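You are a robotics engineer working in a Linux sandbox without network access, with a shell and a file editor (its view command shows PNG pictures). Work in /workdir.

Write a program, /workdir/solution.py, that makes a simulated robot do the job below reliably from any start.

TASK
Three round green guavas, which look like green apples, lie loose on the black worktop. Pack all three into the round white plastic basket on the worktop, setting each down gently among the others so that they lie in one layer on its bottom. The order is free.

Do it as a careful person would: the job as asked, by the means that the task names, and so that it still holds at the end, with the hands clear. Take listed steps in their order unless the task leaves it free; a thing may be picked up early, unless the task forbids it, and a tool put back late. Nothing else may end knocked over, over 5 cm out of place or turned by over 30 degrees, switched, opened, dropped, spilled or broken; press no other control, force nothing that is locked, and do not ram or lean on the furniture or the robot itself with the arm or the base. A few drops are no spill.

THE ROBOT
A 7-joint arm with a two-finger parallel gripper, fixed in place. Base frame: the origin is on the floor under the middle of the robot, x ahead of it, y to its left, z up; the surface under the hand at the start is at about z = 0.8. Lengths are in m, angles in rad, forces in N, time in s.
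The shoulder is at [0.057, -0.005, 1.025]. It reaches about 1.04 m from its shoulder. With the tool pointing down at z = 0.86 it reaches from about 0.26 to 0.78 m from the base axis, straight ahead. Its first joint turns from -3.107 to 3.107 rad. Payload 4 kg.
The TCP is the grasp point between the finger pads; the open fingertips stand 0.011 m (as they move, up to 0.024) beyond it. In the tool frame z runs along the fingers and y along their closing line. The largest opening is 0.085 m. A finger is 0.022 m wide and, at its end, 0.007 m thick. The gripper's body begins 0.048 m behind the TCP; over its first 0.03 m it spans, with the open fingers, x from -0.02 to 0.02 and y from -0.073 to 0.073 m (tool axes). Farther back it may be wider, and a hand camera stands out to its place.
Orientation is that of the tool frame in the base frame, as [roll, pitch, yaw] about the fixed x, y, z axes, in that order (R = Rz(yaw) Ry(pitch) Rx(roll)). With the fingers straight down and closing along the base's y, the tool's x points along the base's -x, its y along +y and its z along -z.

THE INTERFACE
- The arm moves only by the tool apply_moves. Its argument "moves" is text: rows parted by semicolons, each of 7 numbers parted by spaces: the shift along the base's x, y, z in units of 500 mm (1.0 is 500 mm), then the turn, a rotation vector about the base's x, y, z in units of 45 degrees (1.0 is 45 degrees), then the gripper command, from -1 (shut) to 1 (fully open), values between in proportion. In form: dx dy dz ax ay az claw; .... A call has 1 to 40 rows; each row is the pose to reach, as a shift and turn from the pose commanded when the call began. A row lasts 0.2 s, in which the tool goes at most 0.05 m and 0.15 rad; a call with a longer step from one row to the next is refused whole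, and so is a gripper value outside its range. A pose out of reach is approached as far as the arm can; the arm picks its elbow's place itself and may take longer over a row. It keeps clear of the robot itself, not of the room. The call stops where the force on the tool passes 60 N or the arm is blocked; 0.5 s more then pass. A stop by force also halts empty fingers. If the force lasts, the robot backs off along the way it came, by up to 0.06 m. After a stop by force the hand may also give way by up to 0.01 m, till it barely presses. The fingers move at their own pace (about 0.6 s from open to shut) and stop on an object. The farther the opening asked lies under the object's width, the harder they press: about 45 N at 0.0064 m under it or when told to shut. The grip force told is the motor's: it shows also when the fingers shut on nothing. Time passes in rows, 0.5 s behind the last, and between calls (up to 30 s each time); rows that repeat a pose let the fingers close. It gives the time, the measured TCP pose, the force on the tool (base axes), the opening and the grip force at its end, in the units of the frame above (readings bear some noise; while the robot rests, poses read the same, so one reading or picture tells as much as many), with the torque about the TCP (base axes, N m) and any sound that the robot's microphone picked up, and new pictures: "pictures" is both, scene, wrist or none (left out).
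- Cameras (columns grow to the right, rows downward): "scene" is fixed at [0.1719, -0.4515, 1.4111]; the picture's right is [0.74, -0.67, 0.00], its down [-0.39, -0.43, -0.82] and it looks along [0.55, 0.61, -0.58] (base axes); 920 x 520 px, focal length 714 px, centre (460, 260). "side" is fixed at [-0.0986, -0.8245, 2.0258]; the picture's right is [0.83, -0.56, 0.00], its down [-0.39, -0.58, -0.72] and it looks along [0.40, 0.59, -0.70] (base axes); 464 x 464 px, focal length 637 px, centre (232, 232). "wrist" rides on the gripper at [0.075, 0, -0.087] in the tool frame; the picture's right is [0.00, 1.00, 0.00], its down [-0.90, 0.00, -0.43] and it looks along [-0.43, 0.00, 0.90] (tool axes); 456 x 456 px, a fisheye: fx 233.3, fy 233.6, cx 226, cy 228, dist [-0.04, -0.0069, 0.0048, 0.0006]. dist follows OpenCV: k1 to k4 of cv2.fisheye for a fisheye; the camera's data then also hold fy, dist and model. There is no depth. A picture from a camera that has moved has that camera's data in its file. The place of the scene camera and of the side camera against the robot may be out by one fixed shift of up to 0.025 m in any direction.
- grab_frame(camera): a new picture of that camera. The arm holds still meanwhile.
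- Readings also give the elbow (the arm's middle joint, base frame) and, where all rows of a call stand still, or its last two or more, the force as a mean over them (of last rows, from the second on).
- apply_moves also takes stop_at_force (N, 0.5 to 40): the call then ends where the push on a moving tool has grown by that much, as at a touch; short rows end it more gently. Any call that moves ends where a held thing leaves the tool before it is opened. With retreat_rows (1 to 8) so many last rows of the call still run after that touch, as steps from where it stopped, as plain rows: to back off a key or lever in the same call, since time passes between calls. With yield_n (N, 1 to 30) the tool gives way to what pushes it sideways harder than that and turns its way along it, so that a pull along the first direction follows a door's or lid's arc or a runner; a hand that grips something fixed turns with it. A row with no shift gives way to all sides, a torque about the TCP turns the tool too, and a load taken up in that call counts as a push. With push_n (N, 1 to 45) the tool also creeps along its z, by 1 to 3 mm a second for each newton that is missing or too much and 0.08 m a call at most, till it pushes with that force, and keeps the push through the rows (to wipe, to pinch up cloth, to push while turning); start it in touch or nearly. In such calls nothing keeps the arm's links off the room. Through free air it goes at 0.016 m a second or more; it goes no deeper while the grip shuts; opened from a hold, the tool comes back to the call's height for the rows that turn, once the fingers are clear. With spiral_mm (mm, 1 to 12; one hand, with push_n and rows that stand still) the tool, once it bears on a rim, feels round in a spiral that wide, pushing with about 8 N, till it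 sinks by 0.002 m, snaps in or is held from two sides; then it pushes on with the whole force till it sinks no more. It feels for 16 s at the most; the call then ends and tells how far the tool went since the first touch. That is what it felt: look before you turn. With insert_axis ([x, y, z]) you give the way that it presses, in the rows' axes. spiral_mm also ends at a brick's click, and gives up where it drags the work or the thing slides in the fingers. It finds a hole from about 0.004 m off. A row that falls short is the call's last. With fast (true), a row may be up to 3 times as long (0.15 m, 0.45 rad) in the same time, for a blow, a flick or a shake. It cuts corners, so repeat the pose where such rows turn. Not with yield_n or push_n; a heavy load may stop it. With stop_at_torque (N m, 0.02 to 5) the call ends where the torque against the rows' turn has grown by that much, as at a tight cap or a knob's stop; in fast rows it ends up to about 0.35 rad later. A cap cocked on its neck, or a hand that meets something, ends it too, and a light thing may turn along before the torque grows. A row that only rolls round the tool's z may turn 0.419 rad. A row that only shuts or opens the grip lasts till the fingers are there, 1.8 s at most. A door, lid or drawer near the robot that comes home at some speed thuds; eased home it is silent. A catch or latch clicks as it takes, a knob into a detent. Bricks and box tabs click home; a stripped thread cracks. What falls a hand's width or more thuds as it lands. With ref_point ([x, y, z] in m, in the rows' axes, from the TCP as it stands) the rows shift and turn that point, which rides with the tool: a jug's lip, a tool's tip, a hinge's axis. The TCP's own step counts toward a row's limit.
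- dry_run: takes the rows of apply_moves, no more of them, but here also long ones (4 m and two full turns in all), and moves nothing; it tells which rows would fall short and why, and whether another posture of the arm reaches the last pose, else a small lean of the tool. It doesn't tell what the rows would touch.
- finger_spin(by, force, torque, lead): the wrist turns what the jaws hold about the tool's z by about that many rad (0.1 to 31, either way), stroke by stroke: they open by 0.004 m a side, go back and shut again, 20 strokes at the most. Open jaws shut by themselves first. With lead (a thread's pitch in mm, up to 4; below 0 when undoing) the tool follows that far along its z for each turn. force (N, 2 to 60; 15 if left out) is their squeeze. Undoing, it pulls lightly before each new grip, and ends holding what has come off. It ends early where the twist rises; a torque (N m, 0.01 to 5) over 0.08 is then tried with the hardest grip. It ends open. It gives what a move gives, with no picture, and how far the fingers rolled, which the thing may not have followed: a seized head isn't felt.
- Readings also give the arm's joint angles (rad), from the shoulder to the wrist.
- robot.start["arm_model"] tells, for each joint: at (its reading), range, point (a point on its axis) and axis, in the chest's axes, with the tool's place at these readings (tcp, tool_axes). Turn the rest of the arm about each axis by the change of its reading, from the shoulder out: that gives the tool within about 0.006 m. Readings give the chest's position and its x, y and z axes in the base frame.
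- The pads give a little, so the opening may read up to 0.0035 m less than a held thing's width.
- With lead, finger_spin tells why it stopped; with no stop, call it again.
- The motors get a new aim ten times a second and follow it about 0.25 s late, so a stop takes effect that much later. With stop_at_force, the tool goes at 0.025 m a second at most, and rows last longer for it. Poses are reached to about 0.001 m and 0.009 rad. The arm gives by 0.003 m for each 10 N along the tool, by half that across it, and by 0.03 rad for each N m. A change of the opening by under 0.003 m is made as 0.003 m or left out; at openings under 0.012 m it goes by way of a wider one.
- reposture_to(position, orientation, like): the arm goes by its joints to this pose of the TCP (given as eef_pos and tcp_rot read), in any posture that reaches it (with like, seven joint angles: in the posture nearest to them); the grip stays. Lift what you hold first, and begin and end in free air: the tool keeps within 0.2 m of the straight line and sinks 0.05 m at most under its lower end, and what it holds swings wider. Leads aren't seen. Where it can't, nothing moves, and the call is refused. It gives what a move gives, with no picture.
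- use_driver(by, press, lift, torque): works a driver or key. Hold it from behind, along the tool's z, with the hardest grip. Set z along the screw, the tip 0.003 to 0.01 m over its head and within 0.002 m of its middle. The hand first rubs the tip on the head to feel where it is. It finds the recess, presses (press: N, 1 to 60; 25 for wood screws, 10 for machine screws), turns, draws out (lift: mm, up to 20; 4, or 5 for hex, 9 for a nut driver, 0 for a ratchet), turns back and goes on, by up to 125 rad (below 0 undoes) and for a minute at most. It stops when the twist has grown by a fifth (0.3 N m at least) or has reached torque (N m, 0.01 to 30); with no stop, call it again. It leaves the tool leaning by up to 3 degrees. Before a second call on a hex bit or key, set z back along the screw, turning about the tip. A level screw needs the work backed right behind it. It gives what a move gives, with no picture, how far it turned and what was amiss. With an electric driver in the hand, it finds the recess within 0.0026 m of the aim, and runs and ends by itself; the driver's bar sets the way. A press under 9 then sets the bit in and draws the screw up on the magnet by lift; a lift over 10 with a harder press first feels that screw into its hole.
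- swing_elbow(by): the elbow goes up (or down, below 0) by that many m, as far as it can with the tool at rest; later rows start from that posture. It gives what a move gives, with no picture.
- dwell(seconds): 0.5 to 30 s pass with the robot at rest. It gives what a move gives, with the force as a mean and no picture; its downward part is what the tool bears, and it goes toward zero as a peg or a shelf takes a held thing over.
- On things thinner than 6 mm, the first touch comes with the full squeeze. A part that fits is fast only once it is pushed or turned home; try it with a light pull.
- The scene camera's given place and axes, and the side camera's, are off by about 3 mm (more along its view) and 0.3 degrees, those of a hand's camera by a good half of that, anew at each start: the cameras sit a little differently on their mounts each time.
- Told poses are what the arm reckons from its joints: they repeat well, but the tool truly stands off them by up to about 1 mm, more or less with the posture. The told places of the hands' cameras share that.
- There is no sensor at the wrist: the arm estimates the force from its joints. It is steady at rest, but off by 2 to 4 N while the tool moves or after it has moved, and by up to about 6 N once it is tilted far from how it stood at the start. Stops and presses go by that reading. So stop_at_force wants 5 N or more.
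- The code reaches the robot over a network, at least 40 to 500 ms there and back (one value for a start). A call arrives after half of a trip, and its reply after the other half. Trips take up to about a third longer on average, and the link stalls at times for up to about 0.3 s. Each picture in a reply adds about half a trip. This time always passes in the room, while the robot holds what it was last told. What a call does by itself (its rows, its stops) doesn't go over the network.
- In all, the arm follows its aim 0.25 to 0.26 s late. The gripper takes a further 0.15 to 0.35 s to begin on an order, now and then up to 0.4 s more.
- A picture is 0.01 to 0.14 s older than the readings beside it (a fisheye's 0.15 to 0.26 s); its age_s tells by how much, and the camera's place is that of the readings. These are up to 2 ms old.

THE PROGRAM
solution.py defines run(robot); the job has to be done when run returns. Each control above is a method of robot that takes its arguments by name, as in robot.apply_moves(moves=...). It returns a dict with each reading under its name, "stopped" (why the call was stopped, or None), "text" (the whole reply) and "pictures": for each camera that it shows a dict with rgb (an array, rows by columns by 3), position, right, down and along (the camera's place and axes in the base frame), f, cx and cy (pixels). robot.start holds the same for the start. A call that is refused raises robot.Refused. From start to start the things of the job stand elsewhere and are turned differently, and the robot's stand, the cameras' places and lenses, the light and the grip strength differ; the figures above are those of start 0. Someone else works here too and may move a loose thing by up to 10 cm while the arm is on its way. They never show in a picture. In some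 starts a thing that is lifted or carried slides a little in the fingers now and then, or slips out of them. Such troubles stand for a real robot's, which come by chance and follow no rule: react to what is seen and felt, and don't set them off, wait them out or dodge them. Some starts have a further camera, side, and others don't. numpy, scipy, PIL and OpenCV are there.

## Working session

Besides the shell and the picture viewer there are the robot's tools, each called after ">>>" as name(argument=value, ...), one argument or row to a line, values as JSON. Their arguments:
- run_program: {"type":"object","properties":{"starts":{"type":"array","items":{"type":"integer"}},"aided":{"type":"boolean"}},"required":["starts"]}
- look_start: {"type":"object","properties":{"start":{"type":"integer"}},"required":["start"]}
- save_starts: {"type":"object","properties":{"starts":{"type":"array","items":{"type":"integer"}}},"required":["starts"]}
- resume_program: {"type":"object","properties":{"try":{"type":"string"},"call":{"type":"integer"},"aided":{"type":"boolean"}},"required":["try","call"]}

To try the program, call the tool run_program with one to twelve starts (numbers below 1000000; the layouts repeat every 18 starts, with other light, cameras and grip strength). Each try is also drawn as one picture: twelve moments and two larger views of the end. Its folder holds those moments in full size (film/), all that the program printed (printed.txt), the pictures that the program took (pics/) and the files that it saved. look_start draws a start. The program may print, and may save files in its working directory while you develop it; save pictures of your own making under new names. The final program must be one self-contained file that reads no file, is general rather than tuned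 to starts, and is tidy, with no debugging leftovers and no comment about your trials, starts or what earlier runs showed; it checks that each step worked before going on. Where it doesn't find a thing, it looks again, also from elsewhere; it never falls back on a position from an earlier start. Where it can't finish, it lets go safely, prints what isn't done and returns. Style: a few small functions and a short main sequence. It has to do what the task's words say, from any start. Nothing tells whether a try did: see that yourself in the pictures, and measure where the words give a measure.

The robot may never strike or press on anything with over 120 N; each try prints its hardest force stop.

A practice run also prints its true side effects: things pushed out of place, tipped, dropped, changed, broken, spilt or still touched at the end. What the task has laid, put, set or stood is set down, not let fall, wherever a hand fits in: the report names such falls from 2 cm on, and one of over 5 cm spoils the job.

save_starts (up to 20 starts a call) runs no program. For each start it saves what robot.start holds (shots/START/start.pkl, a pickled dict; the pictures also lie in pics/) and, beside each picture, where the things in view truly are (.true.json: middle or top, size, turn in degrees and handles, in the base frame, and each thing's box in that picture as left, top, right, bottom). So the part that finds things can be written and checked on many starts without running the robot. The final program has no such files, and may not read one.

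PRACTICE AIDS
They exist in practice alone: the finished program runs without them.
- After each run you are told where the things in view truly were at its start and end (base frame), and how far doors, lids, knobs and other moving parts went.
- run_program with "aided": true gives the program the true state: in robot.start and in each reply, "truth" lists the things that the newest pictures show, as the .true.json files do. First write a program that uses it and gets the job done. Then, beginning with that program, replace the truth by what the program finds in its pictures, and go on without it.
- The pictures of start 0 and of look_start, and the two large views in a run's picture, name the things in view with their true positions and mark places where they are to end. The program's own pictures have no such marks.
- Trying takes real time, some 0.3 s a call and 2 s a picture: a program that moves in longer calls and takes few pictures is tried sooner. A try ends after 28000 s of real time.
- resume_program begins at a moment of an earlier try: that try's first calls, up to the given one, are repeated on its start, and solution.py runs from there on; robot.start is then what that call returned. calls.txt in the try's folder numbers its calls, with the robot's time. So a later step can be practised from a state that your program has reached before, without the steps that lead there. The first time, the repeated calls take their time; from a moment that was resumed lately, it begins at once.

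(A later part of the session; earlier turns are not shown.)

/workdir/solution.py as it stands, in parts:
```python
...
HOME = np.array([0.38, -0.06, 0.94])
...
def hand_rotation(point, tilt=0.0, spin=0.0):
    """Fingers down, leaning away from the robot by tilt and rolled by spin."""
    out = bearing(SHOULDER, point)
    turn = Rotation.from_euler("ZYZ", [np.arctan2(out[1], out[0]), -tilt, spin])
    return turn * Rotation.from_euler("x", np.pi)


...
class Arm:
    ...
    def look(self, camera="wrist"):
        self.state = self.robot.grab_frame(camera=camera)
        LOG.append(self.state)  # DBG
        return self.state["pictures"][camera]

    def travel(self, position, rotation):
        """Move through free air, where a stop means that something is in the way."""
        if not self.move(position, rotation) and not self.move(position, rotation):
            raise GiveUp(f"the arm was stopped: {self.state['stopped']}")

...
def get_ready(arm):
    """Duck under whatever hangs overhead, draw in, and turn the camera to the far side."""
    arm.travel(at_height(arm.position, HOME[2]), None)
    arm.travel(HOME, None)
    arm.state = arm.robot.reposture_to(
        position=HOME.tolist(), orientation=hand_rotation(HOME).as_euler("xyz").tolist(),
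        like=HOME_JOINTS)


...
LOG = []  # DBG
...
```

>>> run_program(
  starts=[0,7,3],
)

```text
start 0: the program crashed; ended at 17 s after 5 calls; force stops 0; side effects: none; picture: runs/004_start0/film.png
truly, at the start (base frame, m): guava middle [0.663, -0.178, 0.835], turned -71.0 degrees; guava basket top [0.841, 0.071, 0.804], turned -135.0 degrees; guava middle [0.632, -0.006, 0.833], turned -124.0 degrees; guava middle [0.464, 0.199, 0.835], turned -84.0 degrees; second ring key middle [0.491, 0.272, 0.806], slid to -0.0 (shut 0.0, open 0.002); plastic basket middle [0.841, 0.071, 0.83], turned -135.0 degrees; bag of dried onions middle [0.587, 0.124, 1.46], turned -135.0 degrees; pepper jar lid middle [0.936, -0.118, 0.944], turned -100.0 degrees; plastic bowl middle [0.813, -0.247, 0.827], turned -135.0 degrees; hob plus key middle [0.407, 0.357, 0.806], slid to -0.0 (shut 0.0, open 0.002); bag of greens middle [0.795, 0.345, 0.893]; pepper jar middle [0.936, -0.118, 0.874], turned -100.0 degrees
truly, at the end (base frame, m): guava middle [0.663, -0.178, 0.835], turned -71.0 degrees; guava basket top [0.841, 0.071, 0.804], turned -135.0 degrees; guava middle [0.632, -0.006, 0.833], turned -124.0 degrees; guava middle [0.464, 0.199, 0.835], turned -84.0 degrees; second ring key middle [0.491, 0.272, 0.806], slid to -0.0 (shut 0.0, open 0.002); plastic basket middle [0.841, 0.071, 0.83], turned -135.0 degrees; plastic bowl middle [0.813, -0.247, 0.827], turned -135.0 degrees; pepper jar lid middle [0.936, -0.118, 0.944], turned -100.0 degrees; pepper jar middle [0.936, -0.118, 0.874], turned -100.0 degrees; flask carrying handle middle [0.827, -0.346, 1.027], turned to 0.0 degrees (shut -130.0, open 0.0); hob plus key middle [0.407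, 0.357, 0.806], slid to -0.0 (shut 0.0, open 0.002)
truly, parts that move: second ring key slides from 0 (shut) to 2 (open) mm: -0 at the start, -0 to -0 on the way, -0 at the end; hob plus key slides from 0 (shut) to 2 (open) mm: -0 at the start, -0 to -0 on the way, -0 at the end; hob power key slides from 0 (shut) to 2 (open) mm: -0 at the start, -0 to -0 on the way, -0 at the end; flask carrying handle turns from -130 (shut) to 0 (open) degrees: 0 at the start, 0 to 0 on the way, 0 at the end
    1.8 [0.5429, 0.0116, 0.9398] [0.2, -0.6, 2.6] 0.0853 0.1 [-0.487, 0.665, -0.866, 1.518, 0.525, 1.204, 2.676]  []
    4.7 [0.3803, -0.0596, 0.9403] [1.3, -0.9, 2.5] 0.0853 0.1 [-1.087, 0.407, -1.178, 2.012, 0.443, 1.014, 2.834]  []
    17.0 [0.5205, -0.0402, 0.9705] [-1.7, 0.3, 0.8] 0.0853 0.1 [-0.766, 0.278, -0.826, 2.019, 0.492, 0.518, -0.456]  []
  basket [0.8401 0.0711 0.86  ] 0.6333333333333333
Traceback (most recent call last):
  File "solution.py", line 471, in run
    pack(arm)
    ~~~~^^^^^
  File "solution.py", line 453, in pack
    basket, inside = inspect_basket(arm, basket)
                     ~~~~~~~~~~~~~~^^^^^^^^^^^^^
  File "solution.py", line 342, in inspect_basket
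    found = None if basket is None else look_into(arm, basket)
                                        ~~~~~~~~~^^^^^^^^^^^^^
  File "solution.py", line 323, in look_into
    arm.travel(position, hand_rotation(position, tilt_to_reach(position, least=0.45)))
    ~~~~~~~~~~^^^^^^^^^^^^^^^^^^^^^^^^^^^^^^^^^^^^^^^^^^^^^^^^^^^^^^^^^^^^^^^^^^^^^^^^
  File "solution.py", line 289, in travel
    if not self.move(position, rotation) and not self.move(position, rotation):
           ~~~~~~~~~^^^^^^^^^^^^^^^^^^^^
  File "solution.py", line 266, in move
    shift = position - self.position
                       ^^^^^^^^^^^^^
  File "solution.py", line 248, in position
    return np.array(self.state["eef_pos"])
                    ~~~~~~~~~~^^^^^^^^^^^
KeyError: 'eef_pos'

start 7: the program crashed; ended at 14 s after 5 calls; force stops 0; side effects: none; picture: runs/004_start7/film.png
truly, at the start (base frame, m): guava middle [0.582, -0.09, 0.835], turned 142.0 degrees; guava basket top [0.735, 0.035, 0.804], turned -135.0 degrees; guava middle [0.523, -0.178, 0.833], turned 70.0 degrees; guava middle [0.308, 0.168, 0.835], turned -98.0 degrees; second ring key middle [0.385, 0.237, 0.806], slid to -0.0 (shut 0.0, open 0.002); bag of dried onions middle [0.481, 0.088, 1.46], turned -135.0 degrees; hob plus key middle [0.3, 0.322, 0.806], slid to -0.0 (shut 0.0, open 0.002); hob power key middle [0.258, 0.364, 0.806], slid to -0.0 (shut 0.0, open 0.002); plastic basket middle [0.735, 0.035, 0.83], turned -135.0 degrees; bag of greens middle [0.689, 0.31, 0.893]
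truly, at the end (base frame, m): guava middle [0.582, -0.09, 0.835], turned 142.0 degrees; guava basket top [0.735, 0.035, 0.804], turned -135.0 degrees; guava middle [0.523, -0.178, 0.833], turned 70.0 degrees; guava middle [0.308, 0.168, 0.835], turned -98.0 degrees; plastic basket middle [0.735, 0.035, 0.83], turned -135.0 degrees; pepper jar lid middle [0.829, -0.153, 0.944], turned -100.0 degrees; plastic bowl middle [0.707, -0.283, 0.827], turned -135.0 degrees; pepper jar middle [0.829, -0.153, 0.874], turned -100.0 degrees; second ring key middle [0.385, 0.237, 0.806], slid to -0.0 (shut 0.0, open 0.002); salt jar lid middle [0.902, -0.071, 0.944], turned -60.0 degrees; bag of greens middle [0.689, 0.31, 0.893]; salt jar middle [0.902, -0.071, 0.874], turned -60.0 degrees; flask carrying handle middle [0.721, -0.381, 1.027], turned to 0.0 degrees (shut -130.0, open 0.0); sugar jar lid middle [0.877, 0.149, 0.944], turned -85.0 degrees; sugar jar middle [0.877, 0.149, 0.874], turned -85.0 degrees; bag of dried onions middle [0.481, 0.088, 1.46], turned -135.0 degrees
truly, parts that move: second ring key slides from 0 (shut) to 2 (open) mm: -0 at the start, -0 to -0 on the way, -0 at the end; hob plus key slides from 0 (shut) to 2 (open) mm: -0 at the start, -0 to -0 on the way, -0 at the end; hob power key slides from 0 (shut) to 2 (open) mm: -0 at the start, -0 to -0 on the way, -0 at the end; hob minus key slides from 0 (shut) to 2 (open) mm: -0 at the start, -0 to -0 on the way, -0 at the end; flask carrying handle turns from -130 (shut) to 0 (open) degrees: 0 at the start, 0 to 0 on the way, 0 at the end
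    2.1 [0.3712, 0.0579, 0.9395] [-0.8, -1.2, 1.3] 0.0852 0.0 [-1.948, -0.546, -1.623, 2.039, -0.606, 1.148, -2.548]  []
    4.4 [0.3806, -0.0603, 0.9406] [-1.7, 0.0, 0.3] 0.0852 0.0 [-2.367, -0.499, -1.724, 2.011, -0.555, 1.115, -2.251]  []
    13.5 [0.5199, -0.0397, 0.9698] [-1.6, -2.3, -0.8] 0.0852 0.0 [-0.754, 0.276, -0.812, 2.019, 0.485, 0.52, -0.449]  []
  basket [0.7339 0.035  0.86  ] 0.8166666666666667
Traceback (most recent call last):
  File "solution.py", line 471, in run
    pack(arm)
    ~~~~^^^^^
  File "solution.py", line 453, in pack
    basket, inside = inspect_basket(arm, basket)
                     ~~~~~~~~~~~~~~^^^^^^^^^^^^^
  File "solution.py", line 342, in inspect_basket
    found = None if basket is None else look_into(arm, basket)
                                        ~~~~~~~~~^^^^^^^^^^^^^
  File "solution.py", line 323, in look_into
    arm.travel(position, hand_rotation(position, tilt_to_reach(position, least=0.45)))
    ~~~~~~~~~~^^^^^^^^^^^^^^^^^^^^^^^^^^^^^^^^^^^^^^^^^^^^^^^^^^^^^^^^^^^^^^^^^^^^^^^^
  File "solution.py", line 289, in travel
    if not self.move(position, rotation) and not self.move(position, rotation):
           ~~~~~~~~~^^^^^^^^^^^^^^^^^^^^
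  File "solution.py", line 266, in move
    shift = position - self.position
                       ^^^^^^^^^^^^^
  File "solution.py", line 248, in position
    return np.array(self.state["eef_pos"])
                    ~~~~~~~~~~^^^^^^^^^^^
KeyError: 'eef_pos'

start 3: the program crashed; ended at 20 s after 5 calls; force stops 0; side effects: none; picture: runs/004_start3/film.png
truly, at the start (base frame, m): guava middle [0.561, -0.162, 0.835], turned -93.0 degrees; guava basket top [0.771, 0.071, 0.804], turned -135.0 degrees; guava middle [0.526, 0.023, 0.833], turned -110.0 degrees; guava middle [0.28, 0.318, 0.835], turned -148.0 degrees; hob plus key middle [0.336, 0.357, 0.806], slid to -0.0 (shut 0.0, open 0.002); hob power key middle [0.293, 0.4, 0.806], slid to -0.0 (shut 0.0, open 0.002); hob minus key middle [0.251, 0.442, 0.806], slid to -0.0 (shut 0.0, open 0.002); second ring key middle [0.421, 0.272, 0.806], slid to -0.0 (shut 0.0, open 0.002); first ring key middle [0.166, 0.527, 0.806], slid to -0.0 (shut 0.0, open 0.002); kettle switch middle [0.32, 0.638, 0.844], turned to 0.0 degrees (shut 0.0, open 14.0); glass kettle middle [0.329, 0.715, 0.929], turned -97.0 degrees; bag of greens middle [0.724, 0.345, 0.893]; kettle base middle [0.334, 0.748, 0.817], turned -97.0 degrees
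truly, at the end (base frame, m): guava middle [0.561, -0.162, 0.835], turned -93.0 degrees; guava basket top [0.771, 0.071, 0.804], turned -135.0 degrees; guava middle [0.526, 0.023, 0.833], turned -110.0 degrees; guava middle [0.28, 0.318, 0.835], turned -148.0 degrees; plastic basket middle [0.771, 0.071, 0.83], turned -135.0 degrees; plastic bowl middle [0.743, -0.247, 0.827], turned -135.0 degrees; pepper jar lid middle [0.865, -0.118, 0.944], turned -100.0 degrees; second ring key middle [0.421, 0.272, 0.806], slid to -0.0 (shut 0.0, open 0.002); pepper jar middle [0.865, -0.118, 0.874], turned -100.0 degrees; flask carrying handle middle [0.756, -0.346, 1.027], turned to 0.0 degrees (shut -130.0, open 0.0); salt jar lid middle [0.938, -0.035, 0.944], turned -60.0 degrees; salt jar middle [0.938, -0.035, 0.874], turned -60.0 degrees; bag of greens middle [0.724, 0.345, 0.893]
truly, parts that move: hob plus key slides from 0 (shut) to 2 (open) mm: -0 at the start, -0 to -0 on the way, -0 at the end; hob power key slides from 0 (shut) to 2 (open) mm: -0 at the start, -0 to -0 on the way, -0 at the end; hob minus key slides from 0 (shut) to 2 (open) mm: -0 at the start, -0 to -0 on the way, -0 at the end; second ring key slides from 0 (shut) to 2 (open) mm: -0 at the start, -0 to -0 on the way, -0 at the end; first ring key slides from 0 (shut) to 2 (open) mm: -0 at the start, -0 to -0 on the way, -0 at the end; kettle switch turns from 0 (shut) to 14 (open) degrees: 0 at the start, 0 to 0 on the way, 0 at the end; flask carrying handle turns from -130 (shut) to 0 (open) degrees: 0 at the start, 0 to 0 on the way, 0 at the end
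    1.4 [0.2994, 0.3335, 0.9401] [0.0, -1.1, 0.0] 0.0852 0.0 [0.922, 0.356, -0.03, 1.785, 0.012, 1.0, 2.185]  []
    6.6 [0.38, -0.0594, 0.9398] [0.9, 0.6, -0.6] 0.0852 0.0 [-0.881, 0.279, -0.845, 2.019, 0.255, 0.951, 3.047]  []
    19.4 [0.5205, -0.0401, 0.9695] [0.1, -2.4, 0.1] 0.0852 0.1 [-0.768, 0.283, -0.834, 2.014, 0.508, 0.531, -0.478]  []
  basket [0.7683 0.0734 0.86  ] 0.5166666666666667
Traceback (most recent call last):
  File "solution.py", line 471, in run
    pack(arm)
    ~~~~^^^^^
  File "solution.py", line 453, in pack
    basket, inside = inspect_basket(arm, basket)
                     ~~~~~~~~~~~~~~^^^^^^^^^^^^^
  File "solution.py", line 342, in inspect_basket
    found = None if basket is None else look_into(arm, basket)
                                        ~~~~~~~~~^^^^^^^^^^^^^
  File "solution.py", line 323, in look_into
    arm.travel(position, hand_rotation(position, tilt_to_reach(position, least=0.45)))
    ~~~~~~~~~~^^^^^^^^^^^^^^^^^^^^^^^^^^^^^^^^^^^^^^^^^^^^^^^^^^^^^^^^^^^^^^^^^^^^^^^^
  File "solution.py", line 289, in travel
    if not self.move(position, rotation) and not self.move(position, rotation):
           ~~~~~~~~~^^^^^^^^^^^^^^^^^^^^
  File "solution.py", line 266, in move
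    shift = position - self.position
                       ^^^^^^^^^^^^^
  File "solution.py", line 248, in position
    return np.array(self.state["eef_pos"])
                    ~~~~~~~~~~^^^^^^^^^^^
KeyError: 'eef_pos'
```

```bash
cd /workdir; python3 - <<'E'
s=open('solution.py').read()
s=s.replace('''        self.state = self.robot.grab_frame(camera=camera)
        LOG.append(self.state)  # DBG
        return self.state["pictures"][camera]
''','''        cam = self.robot.grab_frame(camera=camera)["pictures"][camera]
        LOG.append((self.state, cam))  # DBG
        return cam
''')
s=s.replace('''    arm.travel(HOME, None)
''','''    swing = hand_rotation(HOME) * hand_rotation(arm.position).inv()
    arm.travel(HOME, swing * arm.rotation)
''')
open('solution.py','w').write(s)
E
```

```text
(no output)
```

>>> run_program(
  starts=[0,7],
)

```text
start 0: the program ran to its end; ended at 337 s after 173 calls; force stops 0; side effects: guava on the floor; guava broken; guava broken; guava broken; guava was dropped, not set down; guava was let fall 77 cm into its place; picture: runs/005_start0/film.png
truly, at the start (base frame, m): guava middle [0.663, -0.178, 0.835], turned -71.0 degrees; guava basket top [0.841, 0.071, 0.804], turned -135.0 degrees; guava middle [0.632, -0.006, 0.833], turned -124.0 degrees; guava middle [0.464, 0.199, 0.835], turned -84.0 degrees; second ring key middle [0.491, 0.272, 0.806], slid to -0.0 (shut 0.0, open 0.002); plastic basket middle [0.841, 0.071, 0.83], turned -135.0 degrees; bag of dried onions middle [0.587, 0.124, 1.46], turned -135.0 degrees; pepper jar lid middle [0.936, -0.118, 0.944], turned -100.0 degrees; plastic bowl middle [0.813, -0.247, 0.827], turned -135.0 degrees; hob plus key middle [0.407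, 0.357, 0.806], slid to -0.0 (shut 0.0, open 0.002); bag of greens middle [0.795, 0.345, 0.893]; pepper jar middle [0.936, -0.118, 0.874], turned -100.0 degrees
truly, at the end (base frame, m): guava middle [0.657, -0.163, 0.818], turned -103.0 degrees; guava basket top [0.841, 0.071, 0.804], turned -135.0 degrees; guava middle [0.462, -0.028, 0.041], turned 88.0 degrees; guava middle [0.492, 0.207, 0.826], turned -62.0 degrees; plastic bowl middle [0.813, -0.247, 0.827], turned -135.0 degrees; flask carrying handle middle [0.827, -0.346, 1.027], turned to 0.0 degrees (shut -130.0, open 0.0)
truly, parts that move: second ring key slides from 0 (shut) to 2 (open) mm: -0 at the start, -0 to -0 on the way, -0 at the end; hob plus key slides from 0 (shut) to 2 (open) mm: -0 at the start, -0 to -0 on the way, -0 at the end; hob power key slides from 0 (shut) to 2 (open) mm: -0 at the start, -0 to -0 on the way, -0 at the end; flask carrying handle turns from -130 (shut) to 0 (open) degrees: 0 at the start, 0 to 0 on the way, 0 at the end; hob minus key slides from 0 (shut) to 2 (open) mm: -0 at the start, -0 to -0 on the way, -0 at the end; first ring key slides from 0 (shut) to 2 (open) mm: -0 at the start, -0 to -0 on the way, -0 at the end; kettle switch turns from 0 (shut) to 14 (open) degrees: 0 at the start, 0 to 0 on the way, 0 at the end
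.3, 0.7] 0.0853 0.1 [-0.188, 0.817, -0.595, 1.148, 0.599, 0.873, -0.36]  []
  basket [0.8418 0.0708 0.86  ] 0.8166666666666667
INSIDE []
    278.6 [0.5201, -0.0397, 0.9706] [0.9, -0.6, 2.1] 0.0853 0.1 [-0.682, 0.25, -0.709, 2.021, 0.391, 0.501, -0.361]  []
    282.5 [0.3903, 0.2103, 0.9396] [0.0, -2.1, 1.8] 0.0853 0.0 [-0.239, 0.272, -0.963, 2.112, 0.454, 0.616, -0.449]  []
    287.9 [0.4502, -0.2205, 0.9497] [0.7, 2.4, 0.7] 0.0853 0.0 [-0.988, 0.309, -0.592, 1.941, 0.311, 0.661, -0.293]  []
  loose [array([0.497 , 0.1973, 0.836 ])]
    293.2 [0.4417, 0.1727, 0.9255] [-1.7, -2.6, 1.4] 0.0853 0.0 [-0.148, 0.538, -0.845, 1.761, 0.456, 1.052, -0.433]  []
  guava [0.4966 0.2108 0.836 ] 0.07166635204192973
    297.3 [0.497, 0.2108, 0.9096] [-0.5, -0.7, 1.0] 0.0853 0.1 [-0.147, 0.815, -1.086, 1.553, 0.747, 1.241, 0.6]  []
    301.4 [0.4412, 0.1967, 0.9242] [1.3, -0.3, 0.6] 0.0853 0.1 [-0.087, 0.564, -0.853, 1.733, 0.485, 1.068, -0.449]  []
  guava [0.4978 0.2138 0.836 ] 0.07324372467213641
    305.2 [0.4981, 0.2142, 0.909] [-0.6, -0.2, 1.0] 0.0853 0.0 [-0.124, 0.799, -1.047, 1.548, 0.721, 1.222, 0.454]  []
  again [0.4962 0.225  0.836 ] 0.07494845929666627 -0.0006512214950864514
    306.8 [0.496, 0.2192, 0.8989] [1.0, -0.5, 3.1] 0.0853 0.0 [-0.108, 0.81, -1.033, 1.56, 0.731, 1.199, 0.435]  []
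    310.9 [0.4962, 0.2192, 0.834] [0.4, 0.7, 2.5] 0.0853 0.0 [-0.08, 0.897, -0.967, 1.634, 0.824, 1.068, 0.365]  []
    313.1 [0.4954, 0.2196, 0.8369] [-0.7, 0.7, 9.0] 0.05 38.4 [-0.082, 0.894, -0.969, 1.63, 0.815, 1.075, 0.37]  []
    315.4 [0.4955, 0.2196, 0.8371] [0.4, 1.4, 1.4] 0.0853 0.1 [-0.082, 0.894, -0.969, 1.628, 0.813, 1.075, 0.37]  []
    317.1 [0.4969, 0.2191, 0.8846] [-1.7, 2.1, -1.3] 0.0853 0.1 [-0.101, 0.829, -1.012, 1.574, 0.742, 1.169, 0.428]  []
    318.6 [0.4963, 0.2194, 0.9245] [-1.4, -0.9, -1.5] 0.0853 0.1 [-0.113, 0.775, -1.045, 1.522, 0.688, 1.246, 0.468]  []
    323.1 [0.7726, 0.0647, 0.9551] [-0.2, 1.0, 1.8] 0.0853 0.0 [-0.213, 0.84, -0.668, 1.131, 0.665, 0.909, -0.387]  []
  basket [0.8419 0.0711 0.86  ] 0.8333333333333334
INSIDE []
    327.1 [0.5197, -0.0403, 0.9701] [-0.7, 1.2, 1.7] 0.0853 0.1 [-0.763, 0.274, -0.815, 2.021, 0.478, 0.517, -0.44]  []
    331.1 [0.39, 0.2105, 0.94] [0.9, -2.4, 0.2] 0.0853 0.1 [-0.293, 0.293, -1.031, 2.112, 0.492, 0.623, -0.483]  []
    336.4 [0.4503, -0.2205, 0.9493] [-0.9, 2.5, 2.4] 0.0853 0.1 [-1.059, 0.332, -0.695, 1.937, 0.384, 0.679, -0.358]  []
  loose []
Not all guavas are packed: no further guava was found

start 7: the program ran to its end; ended at 207 s after 104 calls; force stops 0; side effects: guava broken; guava broken; guava broken; picture: runs/005_start7/film.png
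truly, at the start (base frame, m): guava middle [0.582, -0.09, 0.835], turned 142.0 degrees; guava basket top [0.735, 0.035, 0.804], turned -135.0 degrees; guava middle [0.523, -0.178, 0.833], turned 70.0 degrees; guava middle [0.308, 0.168, 0.835], turned -98.0 degrees; second ring key middle [0.385, 0.237, 0.806], slid to -0.0 (shut 0.0, open 0.002); bag of dried onions middle [0.481, 0.088, 1.46], turned -135.0 degrees; hob plus key middle [0.3, 0.322, 0.806], slid to -0.0 (shut 0.0, open 0.002); hob power key middle [0.258, 0.364, 0.806], slid to -0.0 (shut 0.0, open 0.002); plastic basket middle [0.735, 0.035, 0.83], turned -135.0 degrees; bag of greens middle [0.689, 0.31, 0.893]
truly, at the end (base frame, m): guava middle [0.781, 0.078, 0.837], turned -71.0 degrees; guava basket top [0.736, 0.036, 0.804], turned -135.0 degrees; guava middle [0.765, -0.008, 0.837], turned 10.0 degrees; guava middle [0.692, 0.046, 0.839], turned -148.0 degrees; plastic bowl middle [0.707, -0.283, 0.827], turned -135.0 degrees; flask carrying handle middle [0.721, -0.381, 1.027], turned to 0.0 degrees (shut -130.0, open 0.0); pepper jar lid middle [0.829, -0.153, 0.944], turned -100.0 degrees; vacuum flask middle [0.782, -0.395, 0.972], turned -120.0 degrees; pepper jar middle [0.829, -0.153, 0.874], turned -100.0 degrees; plastic basket middle [0.736, 0.036, 0.83], turned -135.0 degrees
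truly, parts that move: second ring key slides from 0 (shut) to 2 (open) mm: -0 at the start, -0 to -0 on the way, -0 at the end; hob plus key slides from 0 (shut) to 2 (open) mm: -0 at the start, -0 to -0 on the way, -0 at the end; hob power key slides from 0 (shut) to 2 (open) mm: -0 at the start, -0 to -0 on the way, -0 at the end; hob minus key slides from 0 (shut) to 2 (open) mm: -0 at the start, -0 to -0 on the way, -0 at the end; flask carrying handle turns from -130 (shut) to 0 (open) degrees: 0 at the start, 0 to 0 on the way, 0 at the end; first ring key slides from 0 (shut) to 2 (open) mm: -0 at the start, -0 to -0 on the way, -0 at the end; kettle switch turns from 0 (shut) to 14 (open) degrees: 0 at the start, 0 to 0 on the way, 0 at the end
.0846, 0.8984] [-1.0, -1.1, -0.5] 0.0852 0.0 [-0.117, 1.079, -0.794, 0.771, 0.733, 1.311, 0.752]  []
    164.6 [0.7761, 0.0863, 0.834] [-0.9, -1.0, -0.6] 0.0852 0.1 [-0.108, 1.162, -0.756, 0.789, 0.75, 1.208, 0.74]  []
    167.1 [0.7771, 0.0857, 0.8363] [-1.7, -0.8, 2.3] 0.0588 24.3 [-0.108, 1.159, -0.754, 0.791, 0.75, 1.206, 0.738]  []
    168.7 [0.7766, 0.0863, 0.8593] [-0.4, -0.7, -2.9] 0.0584 22.8 [-0.101, 1.136, -0.759, 0.757, 0.733, 1.253, 0.756]  []
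    172.2 [0.7766, 0.0854, 0.9253] [-0.6, -0.1, -3.0] 0.0584 23.2 [-0.059, 1.033, -0.621, 0.698, 0.567, 1.314, -0.208]  []
    175.1 [0.6057, 0.0284, 0.955] [-1.3, -1.1, -3.7] 0.0584 22.5 [-0.44, 0.476, -0.689, 1.787, 0.6, 0.595, -0.517]  []
  basket [0.7356 0.0354 0.86  ] 0.7333333333333333
  slot [ 0.0335  0.0372 -0.02  ] tilt 0.3 spin 50.0 room 0.012670372443393564 [array([ 0.0291, -0.0443, -0.024 ]), array([-0.0411,  0.0096, -0.024 ])]
    179.0 [0.769, 0.0732, 0.9249] [-2.5, -0.2, -3.5] 0.0584 22.6 [-0.204, 0.981, -0.826, 0.967, 0.784, 1.138, 0.487]  []
  basket [0.7347 0.0354 0.86  ] 0.55
    181.0 [0.7687, 0.073, 0.8828] [-0.8, -1.2, -2.1] 0.0584 22.3 [-0.216, 1.026, -0.826, 1.031, 0.836, 1.056, 0.438]  []
    184.7 [0.7691, 0.0735, 0.8369] [-1.5, -1.7, -0.8] 0.0584 22.9 [-0.213, 1.072, -0.782, 1.08, 0.859, 0.963, 0.405] stopped in row 15: the force on the tool changed by as much as was asked; the commanded pose now lies on the row's line, as far along as the tool got []
    186.4 [0.7692, 0.0735, 0.837] [-0.9, -1.5, -0.9] 0.0848 0.0 [-0.213, 1.072, -0.782, 1.08, 0.859, 0.963, 0.405]  []
    188.2 [0.7536, 0.0714, 0.8846] [-0.5, -0.8, -2.0] 0.0848 0.0 [-0.234, 0.986, -0.806, 1.108, 0.815, 1.019, 0.417]  []
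    189.7 [0.7532, 0.0717, 0.9252] [-0.6, -0.5, -2.4] 0.0848 0.0 [-0.229, 0.944, -0.824, 1.051, 0.775, 1.101, 0.459]  []
    193.1 [0.6662, 0.0312, 0.9552] [-2.0, -1.8, -0.6] 0.0848 0.1 [-0.363, 0.595, -0.654, 1.587, 0.625, 0.681, -0.483]  []
  basket [0.7354 0.0353 0.86  ] 0.8166666666666667
INSIDE [array([ 0.0297, -0.0443, -0.024 ]), array([ 0.0389,  0.0415, -0.024 ])]
    196.4 [0.5195, -0.0395, 0.9692] [-1.4, -0.1, -2.4] 0.0848 0.1 [-0.728, 0.264, -0.766, 2.023, 0.435, 0.504, -0.403]  []
    200.5 [0.3905, 0.2094, 0.9406] [-1.2, -0.3, -1.0] 0.0848 0.2 [-0.269, 0.288, -1.012, 2.107, 0.496, 0.634, -0.496]  []
    206.1 [0.4495, -0.2194, 0.9491] [-0.4, -1.6, -1.4] 0.0848 0.0 [-1.04, 0.319, -0.661, 1.946, 0.351, 0.663, -0.319]  []
  loose []
Not all guavas are packed: no further guava was found
```

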